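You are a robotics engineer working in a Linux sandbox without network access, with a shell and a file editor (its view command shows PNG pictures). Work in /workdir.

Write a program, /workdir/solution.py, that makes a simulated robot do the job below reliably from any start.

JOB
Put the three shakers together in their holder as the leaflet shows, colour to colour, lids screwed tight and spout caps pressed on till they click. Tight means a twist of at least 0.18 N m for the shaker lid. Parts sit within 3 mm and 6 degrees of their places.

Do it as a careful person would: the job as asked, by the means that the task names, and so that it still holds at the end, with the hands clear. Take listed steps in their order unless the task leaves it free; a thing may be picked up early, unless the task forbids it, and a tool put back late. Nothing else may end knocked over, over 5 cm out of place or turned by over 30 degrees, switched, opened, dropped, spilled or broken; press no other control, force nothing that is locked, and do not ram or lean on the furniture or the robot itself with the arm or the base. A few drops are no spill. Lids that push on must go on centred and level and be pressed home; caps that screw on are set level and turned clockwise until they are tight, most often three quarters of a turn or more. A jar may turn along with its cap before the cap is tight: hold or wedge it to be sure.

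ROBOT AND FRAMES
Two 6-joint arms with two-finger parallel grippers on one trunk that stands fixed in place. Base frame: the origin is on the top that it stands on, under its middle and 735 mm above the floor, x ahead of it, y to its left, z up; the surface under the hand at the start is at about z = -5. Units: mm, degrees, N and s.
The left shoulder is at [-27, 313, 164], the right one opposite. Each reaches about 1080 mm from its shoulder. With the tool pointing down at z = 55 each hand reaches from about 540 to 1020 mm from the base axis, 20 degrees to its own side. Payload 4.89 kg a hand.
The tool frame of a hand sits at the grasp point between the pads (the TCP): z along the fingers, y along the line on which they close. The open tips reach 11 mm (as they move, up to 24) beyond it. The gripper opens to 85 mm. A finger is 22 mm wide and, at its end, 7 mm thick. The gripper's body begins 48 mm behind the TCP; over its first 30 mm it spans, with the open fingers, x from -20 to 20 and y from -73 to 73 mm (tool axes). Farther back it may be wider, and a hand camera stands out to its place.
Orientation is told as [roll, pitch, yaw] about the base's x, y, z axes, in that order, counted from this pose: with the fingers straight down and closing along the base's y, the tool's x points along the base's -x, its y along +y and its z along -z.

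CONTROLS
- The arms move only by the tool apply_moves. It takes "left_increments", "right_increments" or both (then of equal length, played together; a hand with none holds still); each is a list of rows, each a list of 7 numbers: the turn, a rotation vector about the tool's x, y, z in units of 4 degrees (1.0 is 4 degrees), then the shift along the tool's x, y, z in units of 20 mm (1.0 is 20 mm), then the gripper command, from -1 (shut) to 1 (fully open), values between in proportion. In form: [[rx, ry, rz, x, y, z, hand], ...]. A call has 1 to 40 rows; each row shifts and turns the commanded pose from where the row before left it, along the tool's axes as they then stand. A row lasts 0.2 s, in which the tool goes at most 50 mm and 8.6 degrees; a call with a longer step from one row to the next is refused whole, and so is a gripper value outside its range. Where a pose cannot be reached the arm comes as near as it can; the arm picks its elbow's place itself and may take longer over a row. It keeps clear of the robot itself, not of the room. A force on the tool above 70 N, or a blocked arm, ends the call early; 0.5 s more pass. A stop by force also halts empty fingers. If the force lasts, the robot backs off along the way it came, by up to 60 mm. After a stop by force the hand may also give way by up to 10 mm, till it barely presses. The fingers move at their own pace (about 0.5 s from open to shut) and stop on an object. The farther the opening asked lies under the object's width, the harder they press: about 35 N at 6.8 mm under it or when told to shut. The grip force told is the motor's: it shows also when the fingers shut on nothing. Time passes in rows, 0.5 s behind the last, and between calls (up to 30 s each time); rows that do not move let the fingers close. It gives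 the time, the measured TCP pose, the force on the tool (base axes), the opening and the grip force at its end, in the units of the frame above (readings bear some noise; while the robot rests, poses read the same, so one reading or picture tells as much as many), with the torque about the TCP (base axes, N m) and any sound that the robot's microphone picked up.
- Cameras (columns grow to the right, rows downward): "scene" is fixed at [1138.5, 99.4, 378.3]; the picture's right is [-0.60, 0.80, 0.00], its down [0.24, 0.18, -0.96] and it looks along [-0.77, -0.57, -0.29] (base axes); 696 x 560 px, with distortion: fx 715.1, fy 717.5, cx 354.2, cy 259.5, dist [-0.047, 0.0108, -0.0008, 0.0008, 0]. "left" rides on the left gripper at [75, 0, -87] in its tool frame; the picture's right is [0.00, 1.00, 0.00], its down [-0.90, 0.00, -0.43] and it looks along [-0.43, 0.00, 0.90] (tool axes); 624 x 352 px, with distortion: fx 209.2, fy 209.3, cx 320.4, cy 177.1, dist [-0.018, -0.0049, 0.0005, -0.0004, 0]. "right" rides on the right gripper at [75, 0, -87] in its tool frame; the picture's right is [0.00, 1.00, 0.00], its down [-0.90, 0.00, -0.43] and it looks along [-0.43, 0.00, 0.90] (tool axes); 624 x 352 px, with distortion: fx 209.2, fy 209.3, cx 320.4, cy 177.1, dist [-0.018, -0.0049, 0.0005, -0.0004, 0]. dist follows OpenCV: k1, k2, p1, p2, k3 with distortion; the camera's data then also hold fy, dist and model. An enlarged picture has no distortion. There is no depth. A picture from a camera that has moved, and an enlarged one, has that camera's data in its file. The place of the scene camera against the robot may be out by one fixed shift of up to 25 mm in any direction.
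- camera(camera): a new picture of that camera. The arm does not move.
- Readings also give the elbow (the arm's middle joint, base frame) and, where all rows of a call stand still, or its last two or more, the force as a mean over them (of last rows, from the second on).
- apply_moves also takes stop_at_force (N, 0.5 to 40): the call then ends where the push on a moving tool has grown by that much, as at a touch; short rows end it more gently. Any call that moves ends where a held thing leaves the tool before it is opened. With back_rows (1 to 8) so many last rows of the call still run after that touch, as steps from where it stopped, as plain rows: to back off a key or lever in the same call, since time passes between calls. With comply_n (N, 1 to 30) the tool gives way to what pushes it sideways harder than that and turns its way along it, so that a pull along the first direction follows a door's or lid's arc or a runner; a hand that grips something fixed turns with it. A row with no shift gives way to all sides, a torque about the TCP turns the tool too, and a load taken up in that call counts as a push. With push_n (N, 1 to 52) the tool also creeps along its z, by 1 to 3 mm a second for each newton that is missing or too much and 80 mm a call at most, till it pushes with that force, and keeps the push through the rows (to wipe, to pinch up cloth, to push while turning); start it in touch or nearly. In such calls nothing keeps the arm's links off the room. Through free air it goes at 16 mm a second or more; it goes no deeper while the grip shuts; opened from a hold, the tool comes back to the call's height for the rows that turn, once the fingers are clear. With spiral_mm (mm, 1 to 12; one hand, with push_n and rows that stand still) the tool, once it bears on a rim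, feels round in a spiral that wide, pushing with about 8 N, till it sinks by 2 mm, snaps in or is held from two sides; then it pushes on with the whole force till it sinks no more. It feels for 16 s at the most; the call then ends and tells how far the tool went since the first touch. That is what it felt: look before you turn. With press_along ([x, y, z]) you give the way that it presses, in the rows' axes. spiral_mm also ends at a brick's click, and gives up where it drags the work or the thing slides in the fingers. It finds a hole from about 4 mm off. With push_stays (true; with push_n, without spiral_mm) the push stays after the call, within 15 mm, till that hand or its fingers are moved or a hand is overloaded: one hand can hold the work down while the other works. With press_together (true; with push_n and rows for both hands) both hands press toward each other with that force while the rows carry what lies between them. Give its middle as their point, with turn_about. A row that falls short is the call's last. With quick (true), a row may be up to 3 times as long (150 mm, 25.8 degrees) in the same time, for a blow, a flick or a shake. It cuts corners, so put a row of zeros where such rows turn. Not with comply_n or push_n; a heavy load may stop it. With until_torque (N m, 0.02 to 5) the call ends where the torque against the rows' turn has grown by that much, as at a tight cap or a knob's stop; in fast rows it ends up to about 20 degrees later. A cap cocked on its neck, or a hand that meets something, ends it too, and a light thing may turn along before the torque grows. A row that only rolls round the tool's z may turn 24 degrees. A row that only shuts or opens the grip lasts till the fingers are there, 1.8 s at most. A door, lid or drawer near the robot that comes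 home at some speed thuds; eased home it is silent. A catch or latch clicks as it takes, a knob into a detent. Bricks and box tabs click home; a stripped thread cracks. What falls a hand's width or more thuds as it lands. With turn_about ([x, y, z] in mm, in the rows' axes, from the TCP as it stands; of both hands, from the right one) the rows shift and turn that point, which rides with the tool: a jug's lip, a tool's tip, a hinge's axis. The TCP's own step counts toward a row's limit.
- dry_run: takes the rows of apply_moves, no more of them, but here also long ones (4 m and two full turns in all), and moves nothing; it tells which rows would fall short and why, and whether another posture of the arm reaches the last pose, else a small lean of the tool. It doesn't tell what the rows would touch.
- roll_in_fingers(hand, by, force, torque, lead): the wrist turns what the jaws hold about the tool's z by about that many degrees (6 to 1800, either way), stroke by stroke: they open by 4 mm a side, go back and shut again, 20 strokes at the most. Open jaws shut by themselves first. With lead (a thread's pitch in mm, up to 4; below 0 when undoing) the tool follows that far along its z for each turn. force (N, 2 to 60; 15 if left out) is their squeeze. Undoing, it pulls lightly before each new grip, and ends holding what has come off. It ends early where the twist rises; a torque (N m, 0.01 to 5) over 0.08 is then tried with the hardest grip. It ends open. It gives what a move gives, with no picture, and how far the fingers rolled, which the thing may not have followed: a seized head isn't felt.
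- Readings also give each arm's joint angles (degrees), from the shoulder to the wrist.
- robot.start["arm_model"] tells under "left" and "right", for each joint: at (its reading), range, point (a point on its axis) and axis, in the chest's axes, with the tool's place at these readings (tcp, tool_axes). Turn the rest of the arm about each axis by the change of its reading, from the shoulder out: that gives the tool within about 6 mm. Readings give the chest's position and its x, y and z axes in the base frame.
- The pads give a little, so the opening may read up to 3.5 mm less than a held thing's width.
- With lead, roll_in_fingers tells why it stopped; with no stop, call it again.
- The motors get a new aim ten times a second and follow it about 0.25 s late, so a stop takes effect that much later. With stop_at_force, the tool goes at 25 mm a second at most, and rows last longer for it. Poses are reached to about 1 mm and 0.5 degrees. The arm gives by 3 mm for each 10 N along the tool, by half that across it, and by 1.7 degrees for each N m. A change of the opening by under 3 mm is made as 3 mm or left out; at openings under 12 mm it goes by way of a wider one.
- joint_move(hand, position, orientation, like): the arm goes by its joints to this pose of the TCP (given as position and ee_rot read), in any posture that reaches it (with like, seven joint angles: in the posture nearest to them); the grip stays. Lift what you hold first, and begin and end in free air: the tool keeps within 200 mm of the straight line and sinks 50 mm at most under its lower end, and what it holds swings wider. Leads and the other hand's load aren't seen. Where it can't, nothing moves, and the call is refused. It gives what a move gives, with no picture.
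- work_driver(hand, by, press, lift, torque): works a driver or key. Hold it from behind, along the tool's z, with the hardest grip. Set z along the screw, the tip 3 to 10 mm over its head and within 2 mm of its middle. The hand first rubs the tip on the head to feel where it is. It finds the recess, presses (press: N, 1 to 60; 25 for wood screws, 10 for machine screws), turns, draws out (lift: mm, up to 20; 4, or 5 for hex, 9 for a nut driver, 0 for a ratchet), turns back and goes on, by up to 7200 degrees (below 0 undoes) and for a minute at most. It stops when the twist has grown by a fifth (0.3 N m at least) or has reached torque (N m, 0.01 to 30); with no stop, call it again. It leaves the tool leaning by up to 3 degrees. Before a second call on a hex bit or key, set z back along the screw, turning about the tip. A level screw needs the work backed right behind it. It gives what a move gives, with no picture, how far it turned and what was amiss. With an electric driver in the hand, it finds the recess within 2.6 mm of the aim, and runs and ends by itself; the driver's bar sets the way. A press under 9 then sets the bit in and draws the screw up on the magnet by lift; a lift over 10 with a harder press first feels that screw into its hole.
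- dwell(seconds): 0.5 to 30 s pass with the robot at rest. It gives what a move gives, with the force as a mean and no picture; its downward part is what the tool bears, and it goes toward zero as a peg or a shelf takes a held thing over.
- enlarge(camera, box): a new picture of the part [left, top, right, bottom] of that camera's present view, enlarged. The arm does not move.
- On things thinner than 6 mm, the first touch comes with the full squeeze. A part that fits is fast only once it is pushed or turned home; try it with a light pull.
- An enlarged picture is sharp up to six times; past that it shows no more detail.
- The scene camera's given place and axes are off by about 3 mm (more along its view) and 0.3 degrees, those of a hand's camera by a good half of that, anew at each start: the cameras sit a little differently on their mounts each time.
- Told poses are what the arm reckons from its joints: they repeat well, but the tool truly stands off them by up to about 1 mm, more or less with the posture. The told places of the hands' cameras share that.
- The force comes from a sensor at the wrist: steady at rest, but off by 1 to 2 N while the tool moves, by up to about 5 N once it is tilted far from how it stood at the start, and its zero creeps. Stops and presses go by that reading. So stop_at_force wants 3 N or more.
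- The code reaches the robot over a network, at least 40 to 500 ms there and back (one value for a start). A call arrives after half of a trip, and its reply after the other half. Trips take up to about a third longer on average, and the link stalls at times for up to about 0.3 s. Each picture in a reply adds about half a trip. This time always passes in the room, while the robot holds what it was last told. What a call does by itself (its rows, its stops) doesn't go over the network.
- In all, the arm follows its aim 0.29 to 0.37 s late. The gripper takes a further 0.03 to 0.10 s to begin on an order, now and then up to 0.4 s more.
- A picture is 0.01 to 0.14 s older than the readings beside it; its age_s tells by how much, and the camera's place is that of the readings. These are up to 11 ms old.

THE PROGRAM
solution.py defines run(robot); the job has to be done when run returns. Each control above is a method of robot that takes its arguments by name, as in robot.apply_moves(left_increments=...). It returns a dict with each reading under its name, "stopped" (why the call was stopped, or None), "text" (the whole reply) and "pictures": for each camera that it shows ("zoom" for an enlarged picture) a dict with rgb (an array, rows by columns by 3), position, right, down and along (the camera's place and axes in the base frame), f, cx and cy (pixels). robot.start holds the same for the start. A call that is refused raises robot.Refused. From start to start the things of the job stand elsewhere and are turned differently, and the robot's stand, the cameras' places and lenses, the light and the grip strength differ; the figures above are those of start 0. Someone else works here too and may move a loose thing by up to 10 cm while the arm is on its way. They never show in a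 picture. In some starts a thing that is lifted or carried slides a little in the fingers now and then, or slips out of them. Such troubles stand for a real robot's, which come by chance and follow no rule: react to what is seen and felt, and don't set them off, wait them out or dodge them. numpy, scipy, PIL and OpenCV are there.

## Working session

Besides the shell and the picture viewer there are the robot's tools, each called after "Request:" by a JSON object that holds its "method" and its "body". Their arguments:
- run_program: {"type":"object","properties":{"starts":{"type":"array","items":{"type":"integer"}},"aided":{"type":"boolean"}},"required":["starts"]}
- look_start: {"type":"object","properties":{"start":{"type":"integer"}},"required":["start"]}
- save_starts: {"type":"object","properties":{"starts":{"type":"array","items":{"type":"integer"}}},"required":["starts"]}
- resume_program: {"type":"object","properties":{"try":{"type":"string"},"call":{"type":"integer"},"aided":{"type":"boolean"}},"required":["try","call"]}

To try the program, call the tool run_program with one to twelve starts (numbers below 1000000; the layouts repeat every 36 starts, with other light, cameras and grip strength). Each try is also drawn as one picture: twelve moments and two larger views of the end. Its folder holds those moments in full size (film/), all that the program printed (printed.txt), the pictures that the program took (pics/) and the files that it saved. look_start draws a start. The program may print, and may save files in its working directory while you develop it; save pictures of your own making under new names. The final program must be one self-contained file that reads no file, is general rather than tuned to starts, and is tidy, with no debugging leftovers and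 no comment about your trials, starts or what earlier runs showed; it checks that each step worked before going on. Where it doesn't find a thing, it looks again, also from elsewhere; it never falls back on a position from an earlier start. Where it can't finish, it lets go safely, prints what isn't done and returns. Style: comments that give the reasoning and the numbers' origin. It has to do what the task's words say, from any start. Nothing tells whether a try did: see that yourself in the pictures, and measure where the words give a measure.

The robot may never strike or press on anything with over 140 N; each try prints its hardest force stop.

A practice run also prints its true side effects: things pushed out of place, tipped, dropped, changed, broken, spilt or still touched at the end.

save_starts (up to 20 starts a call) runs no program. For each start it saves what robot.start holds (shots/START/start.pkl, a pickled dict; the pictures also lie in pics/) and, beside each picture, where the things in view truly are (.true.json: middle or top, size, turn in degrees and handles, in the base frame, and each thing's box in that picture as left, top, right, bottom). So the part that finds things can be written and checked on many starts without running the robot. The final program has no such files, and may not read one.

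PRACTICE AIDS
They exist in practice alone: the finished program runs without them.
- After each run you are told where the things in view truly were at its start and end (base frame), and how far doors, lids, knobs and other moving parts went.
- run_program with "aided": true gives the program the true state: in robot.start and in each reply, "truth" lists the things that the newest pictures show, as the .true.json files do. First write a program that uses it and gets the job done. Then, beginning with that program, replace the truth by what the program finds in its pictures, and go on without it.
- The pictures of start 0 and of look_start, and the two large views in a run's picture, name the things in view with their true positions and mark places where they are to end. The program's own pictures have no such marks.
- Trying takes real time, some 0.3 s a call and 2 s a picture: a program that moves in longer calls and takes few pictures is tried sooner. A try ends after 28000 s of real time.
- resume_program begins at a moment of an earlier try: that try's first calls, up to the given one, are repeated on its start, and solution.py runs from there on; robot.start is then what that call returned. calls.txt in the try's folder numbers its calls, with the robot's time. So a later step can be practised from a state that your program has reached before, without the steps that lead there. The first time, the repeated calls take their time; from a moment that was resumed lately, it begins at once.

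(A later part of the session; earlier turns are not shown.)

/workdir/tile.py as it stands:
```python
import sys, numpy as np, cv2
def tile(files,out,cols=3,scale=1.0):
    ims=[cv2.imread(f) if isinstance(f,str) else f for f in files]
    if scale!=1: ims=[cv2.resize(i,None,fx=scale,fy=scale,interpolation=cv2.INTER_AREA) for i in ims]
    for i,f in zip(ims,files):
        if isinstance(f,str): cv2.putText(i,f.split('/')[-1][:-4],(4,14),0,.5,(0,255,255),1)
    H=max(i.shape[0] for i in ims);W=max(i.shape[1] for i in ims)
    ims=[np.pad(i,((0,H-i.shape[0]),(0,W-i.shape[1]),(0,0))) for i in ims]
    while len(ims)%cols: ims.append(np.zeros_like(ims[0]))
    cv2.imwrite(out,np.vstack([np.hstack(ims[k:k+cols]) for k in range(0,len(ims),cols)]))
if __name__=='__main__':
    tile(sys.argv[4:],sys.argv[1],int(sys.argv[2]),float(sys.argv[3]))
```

View /workdir/view/a.png

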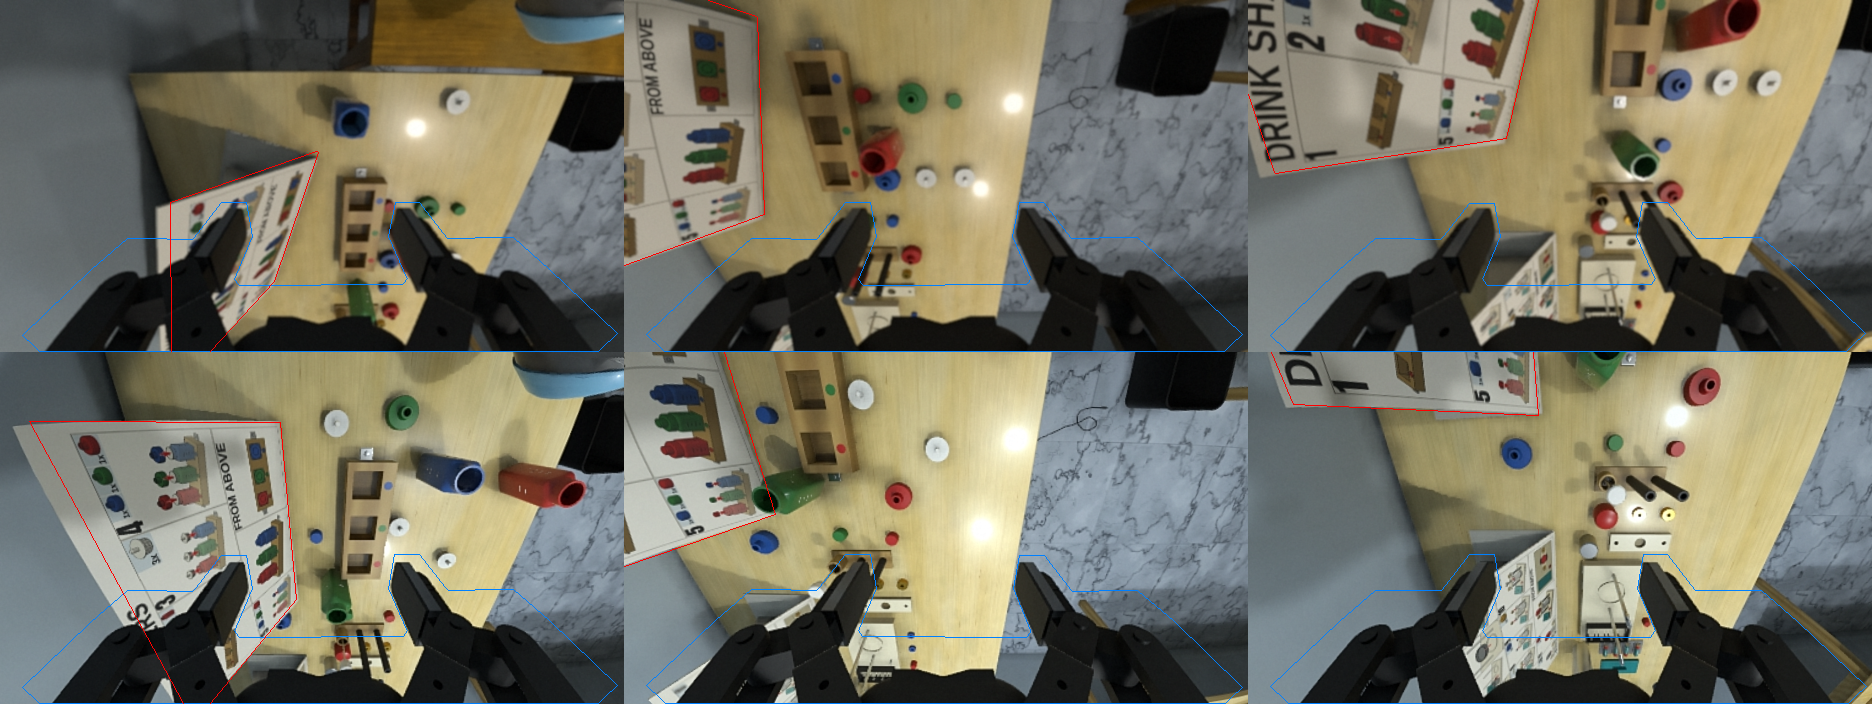

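```bash
cd /workdir && cat src/10_head.py
```

```text
"""Puts three drink shakers together in their holder, in the leaflet's order:
bottles into the pockets of their colour, mixing cages into the necks, lids screwed tight,
spout caps pressed on.

The right arm does the work and its camera does all the looking. Units are mm, degrees, N and
N m, in the base frame unless a name or comment says otherwise.
"""
from dataclasses import dataclass, field, replace
from functools import cached_property
from itertools import product

import cv2
import numpy as np
from scipy import ndimage
from scipy.optimize import least_squares
from scipy.spatial.transform import Rotation

X, Y, Z = np.eye(3)
TABLE = -5.0                        # height of the work surface, as given
COLOURS = ("red", "green", "blue")


# ------------------------------------------------------------------------------------ geometry

def turn(axis, degrees):
    """Rotation matrix about a unit axis."""
    return Rotation.from_rotvec(np.asarray(axis, float) * degrees, degrees=True).as_matrix()


def heading(degrees):
    """Level unit vector."""
    return np.array([np.cos(np.radians(degrees)), np.sin(np.radians(degrees)), 0.0])


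def bearing(vector):
    return float(np.degrees(np.arctan2(vector[1], vector[0])))


def wrap(degrees, period=360.0):
    return (degrees + period / 2) % period - period / 2


def length(vectors):
    return np.linalg.norm(vectors, axis=-1)


def ramp(value, low, high):
    return np.clip((value - low) / (high - low), 0.0, 1.0)


def grid(*axes):
    """All combinations of the given values, one to a row."""
    return np.stack(np.meshgrid(*axes, indexing="ij"), -1).reshape(-1, len(axes)).astype(float)


def ring(radius, z, corner=None):
    """Points round a circle, or round a square with rounded corners of that half width."""
    angles = np.radians(np.arange(48) * 7.5 + 3.75)
    way = np.stack([np.cos(angles), np.sin(angles)], 1)
    corner = radius if corner is None else corner
    return np.column_stack([way * corner + np.sign(way) * (radius - corner), np.full(48, z)])


@dataclass
class Box:
    """A box with rounded upright edges (a cylinder where they meet), used as an obstacle."""
    middle: np.ndarray
    axes: np.ndarray
    half: tuple
    corner: float = 0.0

    def distance(self, points):
        """Distance from the surface, below zero inside."""
        out = np.abs((points - self.middle) @ self.axes) - self.half
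        side = out[..., :2] + self.corner
        side = length(np.maximum(side, 0)) + np.minimum(side.max(-1), 0) - self.corner
        both = np.stack([side, out[..., 2]], -1)
        return length(np.maximum(both, 0)) + np.minimum(both.max(-1), 0)

    def corners(self):
        return self.middle + (grid((-1, 1), (-1, 1), (-1, 1)) * self.half) @ self.axes.T


# ----------------------------------------------------------------------------------- the things

@dataclass(frozen=True, eq=False)
class Kind:
    """The shape of a part, about its axis, with z = 0 at its foot (measured in close-ups)."""
    name: str
    radius: float
    corner: float       # radius of its upright edges; equal to radius for round parts
    height: float
    pieces: tuple       # convex pieces, each a cloud of points; together they give the outline
    creases: tuple      # (radius, z) of circles that show as edges from above
    blob: tuple         # from afar: radius surely inside, radius surely outside, lowest z, top z
    width: float = 0.0  # what the jaws close on
    tips: float = 0.0   # height over its foot to which the finger tips go
    floor: float = 0.0  # height over its foot of what the tips must not touch


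def stack(*rings):
    return np.vstack([ring(*r) for r in rings])


BOTTLE = Kind("bottle", 26, 9, 120,
              (stack((22, 0, 6), (25, 1.5, 8), (26, 5, 9), (26, 94, 9), (25, 98, 10), (22, 104)),
               stack((22, 100), (22, 120))),
              ((18.6, 120), (22, 120)), (19, 38, 8, 98), width=52, tips=68)
CAGE = Kind("cage", 21, 21, 34,
            (stack((21, 18), (21, 20)), stack((15.5, 0), (17.5, 18)),
             stack((4.7, 20), (4.7, 32), (3.2, 34))),
            ((21, 20),), (16, 27, 17, 20), width=9, tips=21.8, floor=20)
LID = Kind("lid", 27, 27, 35,
           (stack((26.8, 0), (26.8, 18), (25.3, 20)), stack((10, 20), (10, 34), (9, 35))),
           ((6.4, 35),), (22, 33, 0, 19), width=54, tips=3.5)
CAP = Kind("cap", 14, 14, 19, (stack((14, 0), (14, 17.5), (12.6, 19)),),
           ((12.6, 19),), (9, 20, 0, 18), width=28, tips=3.5)
DOT = Kind("dot", 8, 8, 0, (stack((8, 0)),), (), (4.5, 12, 0, 0))


@dataclass(eq=False)
class Part:
    """A part and where it is believed to be: the middle of its foot, and its axes."""
    kind: Kind
    colour: str
    foot: np.ndarray
    axes: np.ndarray = field(default_factory=lambda: np.eye(3))

    def __str__(self):
        return f"{self.colour} {self.kind.name}"

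    def points(self, own):
        return self.foot + own @ self.axes.T

    @property
    def middle(self):
        return self.points(Z * self.kind.height / 2)

    @property
    def tilt(self):
        return float(np.degrees(np.arccos(np.clip(self.axes[2, 2], -1, 1))))

    @property
    def box(self):
        kind = self.kind
        return Box(self.middle, self.axes, (kind.radius, kind.radius, kind.height / 2),
                   kind.corner)


@dataclass
class Holder:
    """The block with three pockets in a row, each with a colour dot before it (measured)."""
    dot: np.ndarray     # the middle dot
    yaw: float          # direction of the row; the pockets lie to the right of it
    order: tuple        # the dots' colours along the row

    TOP = TABLE + 36.0
    FLOOR = TABLE + 6.0
    PITCH = 88.0
    DOT_TO_POCKET = 39.4

    @property
    def front(self):
        return heading(self.yaw + 90)

    def dot_of(self, colour):
        return self.dot + heading(self.yaw) * self.PITCH * (self.order.index(colour) - 1)

    def pocket_of(self, colour):
        return self.dot_of(colour) - self.front * self.DOT_TO_POCKET + Z * (self.FLOOR - self.TOP)

    @property
    def boxes(self):
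        """The 260 x 90 block, and the low tabs that bolt it down."""
        axes = turn(Z, self.yaw)
        return [Box(self.dot + axes @ [0, -32.7, -18], axes, (130, 45, 18)),
                Box(self.dot + axes @ [0, -47, -32], axes, (150, 11, 4))]


@dataclass
class Leaflet:
    """An A3 board that leans back from its lower edge, on a stand 193 deep (measured)."""
    edge: np.ndarray    # middle of the lower edge
    yaw: float          # direction of that edge; the board leans to the right of it

    LEAN = 26.8

    @property
    def board(self):
        axes = turn(Z, self.yaw) @ turn(X, self.LEAN)
        return Box(self.edge + axes @ [0, -1.5, 148.5], axes, (210, 1.5, 148.5))

    @property
    def boxes(self):
        axes = turn(Z, self.yaw)
        return [self.board, Box(self.edge + axes @ [0, -97, 2], axes, (210, 96, 2))]


# ------------------------------------------------------------------------------------- the hand

DOWN = np.diag([-1.0, 1.0, -1.0])   # the tool's axes at roll = pitch = yaw = 0
OPEN = 85.0


@dataclass
class Pose:
    """A pose of the tool with its jaws' line level.

    yaw is not wrapped, as the wrist's range spans nearly a full turn. lean turns the tool about
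    the jaws' line; above zero it lifts the camera's side.
    """
    at: np.ndarray
    yaw: float
    lean: float = 0.0

    @cached_property
    def axes(self):
        return turn(Z, self.yaw) @ DOWN @ turn(Y, self.lean)

    def points(self, own):
        return self.at + np.asarray(own, float) @ self.axes.T

    def moved(self, shift):
        return replace(self, at=self.at + shift)

    def at_height(self, z):
        return self.moved(Z * (z - self.at[2]))

    def toward(self, other, share):
        return Pose(self.at + (other.at - self.at) * share,
                    self.yaw + (other.yaw - self.yaw) * share,
                    self.lean + (other.lean - self.lean) * share)


def tip_reach(gap):
    """How far the tips stand beyond the TCP: they swing on 57 mm links, from 24 shut to 11 open."""
    return float(np.sqrt(57.15 ** 2 - (gap / 2 - 6.3) ** 2) - 33.0)


def hand_outline(gap):
    """Convex clouds (tool frame) that cover what the hand's camera sees of the hand."""
    tip, face = tip_reach(gap), gap / 2
    clouds = [grid((-22, 22), (-34, 34), (-47, -60))]
    for side in (-1, 1):
        pad = grid((-12, 12), (face - 1, face + 13), (tip + 1, tip - 42))
        links = np.vstack([grid((-20, 20), (face + 1, face + 32), (tip - 37, tip - 52)),
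                           grid((-20, 20), (8, 74), (-62,))])
        clouds += [pad * [1, side, 1], links * [1, side, 1]]
    return clouds


def hand_balls(gap):
    """Balls (x, y, z, radius; tool frame) that cover the hand, as measured in side views."""
    tip, face, shut = tip_reach(gap), gap / 2, OPEN - gap
    finger = [(x, face + r - 1, tip - back, r) for x in (-6, 6)
              for back, r in ((5, 5), (13, 7), (23, 7.5), (33, 7.5))]
    for x in (-7, 7):
        finger += list(np.linspace((x, face + 18, tip - 49, 13),
                                   (x, 61 - shut / 10, shut / 5 - 78, 13), 4))
        finger += list(np.linspace((x, face + 8, tip - 47, 13), (x, 18, -72, 13), 3))
    body = [(0, 0, z, 39) for z in (-87, -115, -145, -175, -205)]
    side_box = [(-37, 0, -77, 22), (-37, 0, -93, 22)]
    camera = [(78, 0, -92, 23), (50, 0, -105, 12)]
    return np.vstack([finger, np.array(finger) * [1, -1, 1, 1], body, side_box, camera])
```

```bash
cd /workdir && cat src/20_see.py
```

```text
# -------------------------------------------------------------------------------------- pictures

def chroma(rgb):
    """log(R/G) and log(B/G): they keep their values in shade. The 6 calms the dark pixels."""
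    logs = np.log(np.asarray(rgb, np.float32) + 6)
    return logs[..., [0, 2]] - logs[..., [1]]


@dataclass
class Lens:
    """What is learnt about the hand's camera at a start."""
    white: np.ndarray = field(default_factory=lambda: np.zeros(2))      # chroma of white
    error: np.ndarray = field(default_factory=lambda: np.zeros(6))      # shift, turn; own axes


class View:
    """A picture of the hand's camera, with the hand's pose and opening at that moment."""

    def __init__(self, picture, lens, hand, gap):
        self.picture, self.lens, self.hand, self.gap = picture, lens, hand, gap
        self.rgb = cv2.GaussianBlur(np.asarray(picture["rgb"], np.float32), (0, 0), 0.7)
        self.told_axes = np.array([picture[k] for k in ("right", "down", "along")], float).T
        self.masks = {}

    def camera(self, error=None):
        """The camera's place and axes, with its mounting error taken out."""
        error = self.lens.error if error is None else error
        return (self.picture["position"] + self.told_axes @ error[:3],
                self.told_axes @ Rotation.from_rotvec(error[3:], degrees=True).as_matrix())

    @property
    def eye(self):
        return self.camera()[0]

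    def project(self, points, error=None):
        eye, axes = self.camera(error)
        own = (points - eye) @ axes
        flat = own[..., :2] / np.maximum(own[..., 2:], 1.0)
        picture = self.picture
        if picture.get("dist") is not None:
            k1, k2, p1, p2, _ = picture["dist"]
            x, y = np.moveaxis(flat, -1, 0)
            r2 = np.minimum(x * x + y * y, 4.0)     # the polynomial folds back outside the picture
            gain = 1 + r2 * (k1 + r2 * k2)
            flat = np.stack([x * gain + 2 * p1 * x * y + p2 * (r2 + 2 * x * x),
                             y * gain + p1 * (r2 + 2 * y * y) + 2 * p2 * x * y], -1)
        focal = [picture["f"], picture.get("fy", picture["f"])]
        return flat * focal + [picture["cx"], picture["cy"]]

    def pixels_per_mm(self, point):
        eye, axes = self.camera()
        return self.picture["f"] / max((point - eye) @ axes[:, 2], 1.0)

    def read(self, image, pixels):
        """The image's values at these pixels; 0 outside it."""
        flat = np.clip(pixels, -9, 9999).reshape(-1, 2).astype(np.float32)
        # remap takes fewer than 32767 columns, so the list is folded
        folded = np.resize(flat, (len(flat) // 1024 + 1, 1024, 2))
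        values = cv2.remap(image, folded, None, cv2.INTER_LINEAR)
        return values.reshape(-1, *image.shape[2:])[:len(flat)].reshape(
            pixels.shape[:-1] + image.shape[2:])

    def cover(self, clouds):
        """Mask of what these convex clouds of points hide."""
        mask = np.zeros(self.rgb.shape[:2], np.float32)
        for cloud in clouds:
            pixels = np.clip(self.project(cloud), -20000, 20000).round().astype(np.int32)
            cv2.fillConvexPoly(mask, cv2.convexHull(pixels), 1.0)
        return mask

    @cached_property
    def clear(self):
        """1 where the hand does not hide the view."""
        return 1 - self.cover([self.hand.points(cloud) for cloud in hand_outline(self.gap)])

    def mask(self, colour):
        """How much each pixel looks like that colour, from 0 to 1.

        Against white, wood lies along a = -0.3 b from b = -0.15 down; red has a > 0.4, green
        a < -0.2 and blue b > 0.25. The ramps sit half way.
        """
        if colour not in self.masks:
            a, b = np.moveaxis(chroma(self.rgb) - self.lens.white, -1, 0)
            light = self.rgb.max(-1) / np.percentile(self.rgb.max(-1), 80)
            off_wood = a + 0.32 * np.minimum(b, 0)
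            if colour == "red":
                mask = ramp(off_wood, 0.10, 0.26)
            elif colour == "green":
                mask = ramp(-off_wood, 0.06, 0.17) * ramp(-b, -0.06, 0.02)
            elif colour == "blue":
                mask = ramp(b, 0.10, 0.24) * ramp(-a, -0.08, 0.0)
            elif colour == "white":
                mask = (ramp(b, -0.15, -0.08) * ramp(-b, -0.20, -0.12)
                        * ramp(-np.abs(off_wood), -0.13, -0.07) * ramp(light, 0.2, 0.3))
            else:
                mask = (ramp(-b, 0.11, 0.18) * ramp(-np.abs(off_wood), -0.16, -0.09)
                        * ramp(light, 0.17, 0.27))
            self.masks[colour] = mask.astype(np.float32)
        return self.masks[colour]


def white_from_table(views):
    """The camera's colour cast. Most of what lies under the views is the table, and white is
    less red (-0.10) and more blue (+0.30) than its wood."""
    ground = grid(np.arange(330, 760, 6), np.arange(-560, -240, 6), [TABLE])
    seen = []
    for view in views:
        pixels = view.project(ground)
        seen.append(view.read(view.rgb, pixels)[view.read(view.clear, pixels) > 0.9])
    return np.median(chroma(np.vstack(seen)), 0) + [-0.10, 0.30]


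# ---------------------------------------------------------------------- finding things from afar

def blob_scores(views, kind, colour, feet, hidden=()):
    """For each foot, how well an upright part there explains the views, from -1 to 1.

    It is the share of the colour just inside the part's outline less that just outside. Pixels
    of the other parts' colours and those behind the hidden clouds are no evidence either way.
    Near views count more. Glare and drawings fail, as they agree with one view only.
    """
    inner, outer, low, top = kind.blob
    ways = np.array([heading(a) for a in range(0, 360, 30)])
    total, weight = np.zeros(len(feet)), np.full(len(feet), 0.15)
    for view in views:
        known = view.clear * (1 - view.cover(hidden))
        for other in COLOURS:
            if other != colour:
                known = known * (1 - view.mask(other))
        layers = np.dstack([view.mask(colour) * known, known])
        # Of an upright body, the outline is the top edge on the far side, the foot on the near
        far = (feet - view.eye) @ ways.T + kind.radius > 0
        rim = feet[:, None] + Z * np.where(far, top, low)[..., None]
        core = feet[:, None] + ways[::3] * inner / 2 + Z * np.linspace(low, top, 4)[:, None]
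        inside = view.read(layers, view.project(np.hstack([rim + ways * inner, core]))).mean(1)
        outside = view.read(layers, view.project(rim + ways * outer)).mean(1)
        score = (inside[:, 0] / np.maximum(inside[:, 1], 0.3)
                 - outside[:, 0] / np.maximum(outside[:, 1], 0.3))
        trust = (inside[:, 1] * outside[:, 1]) ** 2 * (420 / length(feet - view.eye)) ** 3
        total += trust * score
        weight += trust
    return total / weight


def find_blobs(views, kind, colour, area, z=TABLE, hidden=(), least=0.3):
    """Where in the area (x0, x1, y0, y1) such a part may stand: (score, part), best first."""
    step = min(kind.radius / 3, 5.0)
    feet = grid(np.arange(area[0], area[1], step), np.arange(area[2], area[3], step), [z])
    # Only places whose middle shows the colour in some view are worth the full test
    middles = feet + Z * kind.blob[3]
    feet = feet[np.max([v.read(v.mask(colour), v.project(middles)) for v in views], 0) > 0.3]
    found = []
    scores = blob_scores(views, kind, colour, feet, hidden) if len(feet) else np.zeros(1)
    while scores.max() > least and len(found) < 8:
        best = scores.argmax()
        apart = length(feet - feet[best])
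        plateau = (apart < kind.radius) & (scores > scores[best] - 0.06)
        found.append((float(scores[best]), Part(kind, colour, feet[plateau].mean(0))))
        scores[apart < 2 * kind.radius] = -1
    return found


def find_holder(views, area):
    """The holder is where a red, a green and a blue dot lie in a row at the right spacing."""
    dots = [find_blobs(views, DOT, c, area, Holder.TOP, least=0.25) for c in COLOURS]
    best, most = None, 0.0
    for trio in product(*dots):
        for k in range(3):
            first, middle, last = (trio[(k + i) % 3][1] for i in range(3))
            span = last.foot - first.foot
            crooked = length(middle.foot - first.foot - span / 2)
            score = sum(s for s, _ in trio)
            if abs(length(span) - 2 * Holder.PITCH) < 8 and crooked < 6 and score > most:
                order = (first.colour, middle.colour, last.colour)
                best, most = Holder(middle.foot, bearing(span), order), score
    if best is None:
        return None

    def pocket_light(holder):
        spots = np.vstack([holder.pocket_of(c) + grid((-18, 0, 18), (-18, 0, 18), [30])
                           for c in COLOURS])
        pixels = [view.project(spots) for view in views]
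        return np.median(np.concatenate([v.read(v.rgb, p)[v.read(v.clear, p) > 0.9, 1]
                                         for v, p in zip(views, pixels)]))

    # The pockets lie on the darker side of the dots
    return min(best, Holder(best.dot, wrap(best.yaw + 180), best.order[::-1]), key=pocket_light)


def find_leaflet(views, holder):
    """Fits the board behind the holder: paper just inside its border, none just outside."""
    along, up = np.linspace(-190, 190, 12), np.linspace(30, 200, 5)
    inside = np.vstack([grid(along, [0], [8]), grid((-203, 203), [0], up),
                        grid(along[::3], [0], up)]) @ turn(X, Leaflet.LEAN).T
    outside = np.vstack([grid(along, [7], [0]),
                         grid((-219, 219), [0], up) @ turn(X, Leaflet.LEAN).T])

    def best_of(edges, yaws):
        table = np.zeros((len(yaws), len(edges)))
        for row, yaw in zip(table, yaws):
            for own, sign in ((inside, 1), (outside, -1)):
                spots = edges[:, None] + own @ turn(Z, yaw).T
                paper, seen = sum(v.read(np.dstack([v.mask("white") * v.clear, v.clear]),
                                         v.project(spots)).sum(1) for v in views).T
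                row += sign * paper / (seen + 5)
        k, j = np.unravel_index(table.argmax(), table.shape)
        return Leaflet(edges[j], yaws[k]), table.max()

    behind = grid(np.arange(-200, 201, 16), np.arange(-300, -80, 8), [0])
    rough, _ = best_of(holder.dot + Z * (TABLE - Holder.TOP) + behind @ turn(Z, holder.yaw).T,
                       holder.yaw + np.arange(-24, 25, 4))
    near = grid(np.arange(-20, 21, 4), np.arange(-10, 11, 2), [0])
    fine, score = best_of(rough.edge + near @ turn(Z, rough.yaw).T, rough.yaw + np.arange(-4, 5))
    return fine if score > 0.3 else None


# --------------------------------------------------------------------- measuring from close by

def outline(view, part):
    """Points along the part's edges in the view: own coordinates, the outward normal in the
    picture, and whether the point lies on the outline rather than on a crease."""
    spacing = 1.2 * view.pixels_per_mm(part.middle)
    hulls = []
    clouds = list(part.kind.pieces)
    if (view.eye - part.middle) @ part.axes[:, 2] > part.kind.height / 2:
        clouds += [ring(*crease) for crease in part.kind.creases]
    for cloud in clouds:
        pixels = view.project(part.points(cloud))
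        order = cv2.convexHull(pixels.astype(np.float32), returnPoints=False)[:, 0]
        sides = np.roll(pixels[order], -1, 0) - pixels[order]
        normals = sides[:, ::-1] * [1, -1] / np.maximum(length(sides), 1e-6)[:, None]
        hulls.append((cloud[order], pixels[order], length(sides), normals))
    result = []
    for k, (own, _, sides, normals) in enumerate(hulls):
        ends = np.concatenate([[0], np.cumsum(sides)])
        marks = np.arange(0, ends[-1], spacing)
        side = np.searchsorted(ends, marks, "right") - 1
        share = ((marks - ends[side]) / sides[side])[:, None]
        points = own[side] * (1 - share) + np.roll(own, -1, 0)[side] * share
        pixels = view.project(part.points(points))
        keep = np.ones(len(points), bool)
        is_outline = k < len(part.kind.pieces)
        for j, (_, corners, _, outward) in enumerate(hulls[:len(part.kind.pieces)]):
            if is_outline and j != k:
                keep &= (pixels @ outward.T - (corners * outward).sum(1)).max(1) > 0
        result.append((points[keep], normals[side][keep], np.full(keep.sum(), is_outline)))
    return [np.concatenate(column) for column in zip(*result)]


def edge_evidence(view, part, reach):
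    """Searches across each edge, reach mm to both sides, for a step in the picture.

    Gives the points, their pixels and normals, the offsets tried (pixels), and for each point
    and offset how much it looks like the part's edge, from 0 to 1.
    """
    own, normals, is_outline = outline(view, part)
    scale = view.pixels_per_mm(part.middle)
    pixels = view.project(part.points(own))
    seen = np.min([view.read(view.clear, pixels + normals * scale * t) for t in (-1, 0, 1)], 0)
    own, normals, is_outline, pixels = (a[seen > 0.9] for a in (own, normals, is_outline, pixels))
    step = 0.15 * scale
    count = int(reach / 0.15)
    offsets = np.arange(-count, count + 1) * step
    line = pixels[:, None] + normals[:, None] * offsets[:, None]

    def beside(image, mm):
        return view.read(image, line + normals[:, None] * max(abs(mm) * scale, 1.2) * np.sign(mm))

    tones = np.sqrt(view.rgb + 6)       # in square roots the grain is about even, dark or light
    contrast = length(beside(tones, 0.3) - beside(tones, -0.3))
    mask = view.mask(part.colour)
    inner, outer = beside(mask, -0.9), beside(mask, 0.9)
    # An outline has the part's colour inside and mostly another outside; a crease has it beside
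    fitting = np.where(is_outline[:, None], inner * (1 - 0.6 * outer),
                       0.6 * np.maximum(inner, outer))
    visible = np.minimum(beside(view.clear, 0.9), beside(view.clear, -0.9))
    return own, pixels, normals, offsets, contrast / (contrast + 1.2) * fitting * visible


def nudged(part, freedoms, amounts):
    """The part moved by so many sigmas in each freedom: (shift, turn about its middle)."""
    shift, spin = np.tensordot(amounts, freedoms, 1)
    spin = Rotation.from_rotvec(spin, degrees=True).as_matrix()
    return replace(part, foot=part.middle + shift + spin @ (part.foot - part.middle),
                   axes=spin @ part.axes)


def slide(direction, sigma):
    return np.array([direction * sigma, np.zeros(3)])


def swing(axis, sigma):
    return np.array([np.zeros(3), axis * sigma])


def fit_edges(views, guess, freedoms, reaches=(4, 3, 2, 1.2, 0.9)):
    """Moves the part, within its freedoms, till its edges lie on steps in the pictures.

    Gives the part and the share of its visible edge that has a step within half a millimetre.
    """
    freedoms = np.array(freedoms)
    amounts = np.zeros(len(freedoms))
    for reach in reaches:
        part = nudged(guess, freedoms, amounts)
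        trials = [nudged(guess, freedoms, amounts + 0.01 * one) for one in np.eye(len(amounts))]
        slopes, misses, weights = [], [], []
        for view in views:
            own, pixels, normals, offsets, evidence = edge_evidence(view, part, reach)
            scale = view.pixels_per_mm(part.middle)
            best = (evidence * (1 - 0.3 * (offsets / offsets[-1]) ** 2)).argmax(1)
            misses.append(offsets[best] / scale)
            weights.append(ramp(evidence.max(1), 0.1, 0.6))
            slopes.append(np.column_stack([((view.project(t.points(own)) - pixels) * normals).sum(1)
                                           for t in trials]) / (0.01 * scale))
        slopes, misses, weights = map(np.concatenate, (slopes, misses, weights))
        if weights.sum() < 8:
            return guess, 0.0
        step = np.zeros(len(amounts))
        for spread in reach * np.array([1, 0.6, 0.4, 0.25, 0.2, 0.2]):
            trust = weights / (1 + ((misses - slopes @ step) / spread) ** 2) ** 2
            step = np.linalg.solve(slopes.T * trust @ slopes + 0.5 * np.eye(len(step)),
                                   slopes.T @ (trust * misses) - 0.5 * amounts)
        amounts += step
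    part = nudged(guess, freedoms, amounts)
    return part, edge_match(views, part)


def edge_match(views, part):
    steps = np.concatenate([edge_evidence(view, part, 0.5)[4].max(1) for view in views])
    return float(ramp(steps, 0.1, 0.35).mean()) if len(steps) > 20 else 0.0


def fit_upright(views, guess):
    """Measures a part that stands on something level. A bottle's turn is tried all round."""
    freedoms = [slide(X, 6), slide(Y, 6)]
    if guess.kind is not BOTTLE:
        return fit_edges(views, guess, freedoms, (6, 4, 3, 2, 1.2, 0.9))
    return max((fit_edges(views, replace(guess, axes=turn(Z, yaw) @ guess.axes),
                          freedoms + [swing(Z, 20)], (7, 5, 4, 3, 2, 1.2, 0.9))
                for yaw in (0, 30, 60)), key=lambda fit: fit[1])


def calibrate(views, holder, lens):
    """Measures the holder and the camera's mounting error together, from the dots.

    The views are taken round one point with the wrist turned, so an error of the camera moves
    the dots in a circle. Gives the holder and the scatter (mm) that is left.
    """
    sights = []
    for view, colour in product(views, COLOURS):
        dot, match = fit_edges([view], Part(DOT, colour, holder.dot_of(colour)),
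                               [slide(X, 6), slide(Y, 6)], (7, 5, 3, 2, 1.2, 0.9))
        if match > 0.8:
            sights.append((view, colour, view.project(dot.foot)))
    if len(sights) < 7:
        return holder, np.inf

    def holder_at(values):
        return Holder(holder.dot + [*values[6:8], 0], holder.yaw + values[8], holder.order)

    def misses(values):
        dots = [holder_at(values).dot_of(colour) for _, colour, _ in sights]
        seen = [(view.project(dot, values[:6]) - pixel) / view.pixels_per_mm(dot)
                for dot, (view, _, pixel) in zip(dots, sights)]
        # The mount is told to be good to about 1.7 mm and 0.17 degrees, a sight to 0.15 mm
        return np.concatenate([*seen, 0.15 * values[:6] / np.repeat([1.7, 0.17], 3)])

    best = least_squares(misses, np.zeros(9), loss="soft_l1", f_scale=0.3)
    lens.error = best.x[:6]
    return holder_at(best.x), float(np.std(best.fun))
```

```bash
cd /workdir; cat devview.py; cat devlib.py; cat t.py; ls runs
```

```text
import glob, json, numpy as np, cv2
from devcam import load
from tile import tile
src=''.join(open(f).read() for f in sorted(glob.glob('/workdir/src/*.py')))
exec(compile(src,'solution_all','exec'),globals())
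CAMT=np.array([[0,1,0],[-.9026,0,-.4305],[-.4305,0,.9026]]).T
def mkview(path,lens,gap=85.):
    P=load(path); M=np.array([P['right'],P['down'],P['along']]).T; R=M@CAMT.T
    yaw=np.degrees(np.arctan2(-R[0,1],R[1,1])); own=(turn(Z,yaw)@DOWN).T@R[:,2]
    return View(P,lens,Pose(P['position']-R@[75,0,-87],yaw,np.degrees(np.arctan2(own[0],own[2]))),gap)
def overlay(view,parts,txt='',hand=True,gain=1):
    im=np.clip(np.asarray(view.picture['rgb'])[...,::-1].astype(float)*gain,0,255).astype(np.uint8).copy()
    if hand:
        cs,_=cv2.findContours((view.clear<.5).astype(np.uint8),cv2.RETR_LIST,cv2.CHAIN_APPROX_SIMPLE); cv2.drawContours(im,cs,-1,(255,128,0),1)
    for p in parts:
        own,n,o=outline(view,p)
        for q,oo in zip(view.project(p.points(own)),o):
            if np.all(np.abs(q)<5000): cv2.circle(im,(int(q[0]*16),int(q[1]*16)),10,(0,255,255) if oo else (255,0,255),-1,shift=4)
    cv2.putText(im,txt,(4,im.shape[0]-6),0,.5,(0,0,0),3);cv2.putText(im,txt,(4,im.shape[0]-6),0,.5,(255,255,255),1)
    return im
import numpy as np, cv2, json, pickle
from scipy.spatial.transform import Rotation as Rot
R0=np.diag([-1.,1.,-1.])
def rotm(rpy): return Rot.from_euler('xyz',rpy,degrees=True).as_matrix()@R0
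class Arm:
    def __init__(s,robot):
        s.r=robot; s.last=robot.start; s.g=1.0
        s.yaw=s.last['right_joint angles'][0]-s.last['right_joint angles'][6]
    @property
    def p(s): return np.array(s.last['right_position'],float)
    @property
    def R(s): return rotm(s.last['right_ee_rot'])
    def take(s,r):
        s.last=r
        j=r['right_joint angles']; y=r['right_ee_rot'][2]; u=j[0]-j[6]
        s.yaw=y+360*round((u-y)/360)
        return r
    def rows(s,pos,yaw,g,step=45,tilt=(0,0),n=None):
        p0,Rc=s.p,s.R; pos=np.array(pos,float)
        Rz=lambda a:Rot.from_euler('z',a,degrees=True).as_matrix()
        t0=Rot.from_matrix(R0@Rz(-s.yaw)@Rc).as_rotvec(degrees=True); t1=np.array([tilt[0],tilt[1],0.])
        if n is None: n=int(max(1,np.ceil(np.linalg.norm(pos-p0)/step),np.ceil((abs(yaw-s.yaw)+np.linalg.norm(t1-t0))/8)))
        out=[];pc=p0
        for k in range(1,n+1):
            f=k/n; pn=p0+(pos-p0)*f
            Rn=Rz(s.yaw+(yaw-s.yaw)*f)@R0@Rot.from_rotvec(t0+(t1-t0)*f,degrees=True).as_matrix()
            out.append([*(Rot.from_matrix(Rc.T@Rn).as_rotvec(degrees=True)/4),*(Rc.T@(pn-pc)/20),g]); pc,Rc=pn,Rn
        return [[float(v) for v in r] for r in out]
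    def go(s,pos,yaw=None,g=None,step=45,tilt=(0,0),n=None,**kw):
        if g is not None: s.g=g
        if yaw is None: yaw=s.yaw
        rows=s.rows(pos,yaw,s.g,step,tilt,n)
        for k in range(0,len(rows),40):
            r=s.take(s.r.apply_moves(right_increments=rows[k:k+40],**kw))
        return r
    def grip(s,g,n=1):
        s.g=g
        return s.take(s.r.apply_moves(right_increments=[[0,0,0,0,0,0,g]]*n))
    def raw(s,rows,**kw):
        return s.take(s.r.apply_moves(right_increments=[list(map(float,r))+[s.g] for r in rows],**kw))
    def show(s,tag=''):
        r=s.last
        extra=[l[:300] for l in r['text'].split('\n') if not l.startswith(('left','right_','time','chest','right joints','stopped'))]
        print(tag,'t',r['time'],r['right_position'],r['right_ee_rot'],'F',r['right_ft_force'],'T',r['right_ft_torque'],'gap',r['right_finger_gap'],r['right_gripper_force'],(r['stopped'] or '')[:110],extra)
    def zoom(s,pt,rad):
        c=s.p+s.R@np.array([75,0,-87.]); Rc=s.R@np.array([[0,1,0],[-.9026,0,-.4305],[-.4305,0,.9026]]).T
        q=Rc.T@(np.array(pt)-c); u=320.4+209.2*q[0]/q[2]; v=177.1+209.2*q[1]/q[2]; h=max(30,209.2*rad/q[2])
        box=[int(max(0,u-h)),int(max(0,v-h)),int(min(624,u+h)),int(min(352,v+h))]
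        return s.r.enlarge(camera='right',box=box)
    def szoom(s,pt,rad):
        P=s.r.start['pictures']['scene'] if 'scene' in s.r.start.get('pictures',{}) else s.scene
        q=np.array([P['right'],P['down'],P['along']])@(np.array(pt)-P['position'])
        u=P['cx']+P['f']*q[0]/q[2]; v=P['cy']+P['f']*q[1]/q[2]; h=P['f']*rad/q[2]
        box=[int(max(0,u-h)),int(max(0,v-h)),int(min(696,u+h)),int(min(560,v+h))]
        return s.r.enlarge(camera='scene',box=box)
import builtins
_log=open('log.txt','w')
def print(*a,**k): builtins.print(*a,**k,file=_log,flush=True)
def fine(a,pos,yaw=None):
    a.go(pos,yaw); a.raw([[0]*6])
    for k in range(4):
        e=np.array(pos)-a.p
        if np.linalg.norm(e[:2])<.35: break
        a.raw([[0,0,0,*(a.R.T@e*.7/20)],[0]*6])
def gap(w): return w/42.5-1
Arm.scene=pickle.load(open('/workdir/shots/0/start.pkl','rb'))['pictures']['scene']
from devview import *
import time
T=json.load(open('truth.json')); AREA=(130,1020,-800,-130); ims=[]
for s in (0,4,6,7,8,13,19,22,25,29,32,34):
    t0=time.time()
    lens=Lens(); V=[mkview(f[:-4],lens) for f in sorted(glob.glob(f'runs/008_start{s}/pics/*right.png'))[1:]]
    lens.white=white_from_table(V)
    h=find_holder(V,AREA); l=find_leaflet(V,h)
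    tl=[t for t in T[str(s)] if t['name']=='leaflet']
    e=None
    if tl:
        y=tl[0]['yaw']+180; e=np.array(tl[0]['centre'])+heading(y+90)*96.5; e=((l.edge-e)[:2].round(),round(wrap(l.yaw-y),1))
    out=[]
    for kind,n in ((BOTTLE,'shaker bottle'),(LID,'shaker lid'),(CAP,'spout cap'),(CAGE,'mixing cage')):
        tr=np.array([t['centre'][:2] for t in T[str(s)] if t['name']==n]); good=[];bad=[]
        for c in (COLOURS if kind is not CAGE else ['white']):
            for sc,p in find_blobs(V,kind,c,AREA,hidden=[l.board.corners()]):
                d=length(tr-p.foot[:2]).min()
                (good if d<15 else bad).append(f'{sc:.2f}/{d:.0f}' if d<15 else (round(sc,2),c[0],*map(int,p.foot[:2])))
        out.append(f'{kind.name} {" ".join(good)} {max(bad) if bad else ""}')
    print(s,h.dot[:2].round(),round(h.yaw),h.order[0],e,' | '.join(out),round(time.time()-t0,1))
    if s in(8,6):
        for v in V[:6:2]:
            im=overlay(v,[]); cv2.polylines(im,[cv2.convexHull(v.project(l.board.corners()).astype(np.int32))],True,(0,0,255)); ims.append(im)
tile(ims,'view/a.png',3)
002_start1
004_start0
005_start0
006_start0
007_start0
008_start0
008_start13
008_start19
008_start22
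008_start25
008_start29
008_start32
008_start34
008_start4
008_start6
008_start7
008_start8
009_start0
010_start0
011_start0
012_start0
013_start0
```

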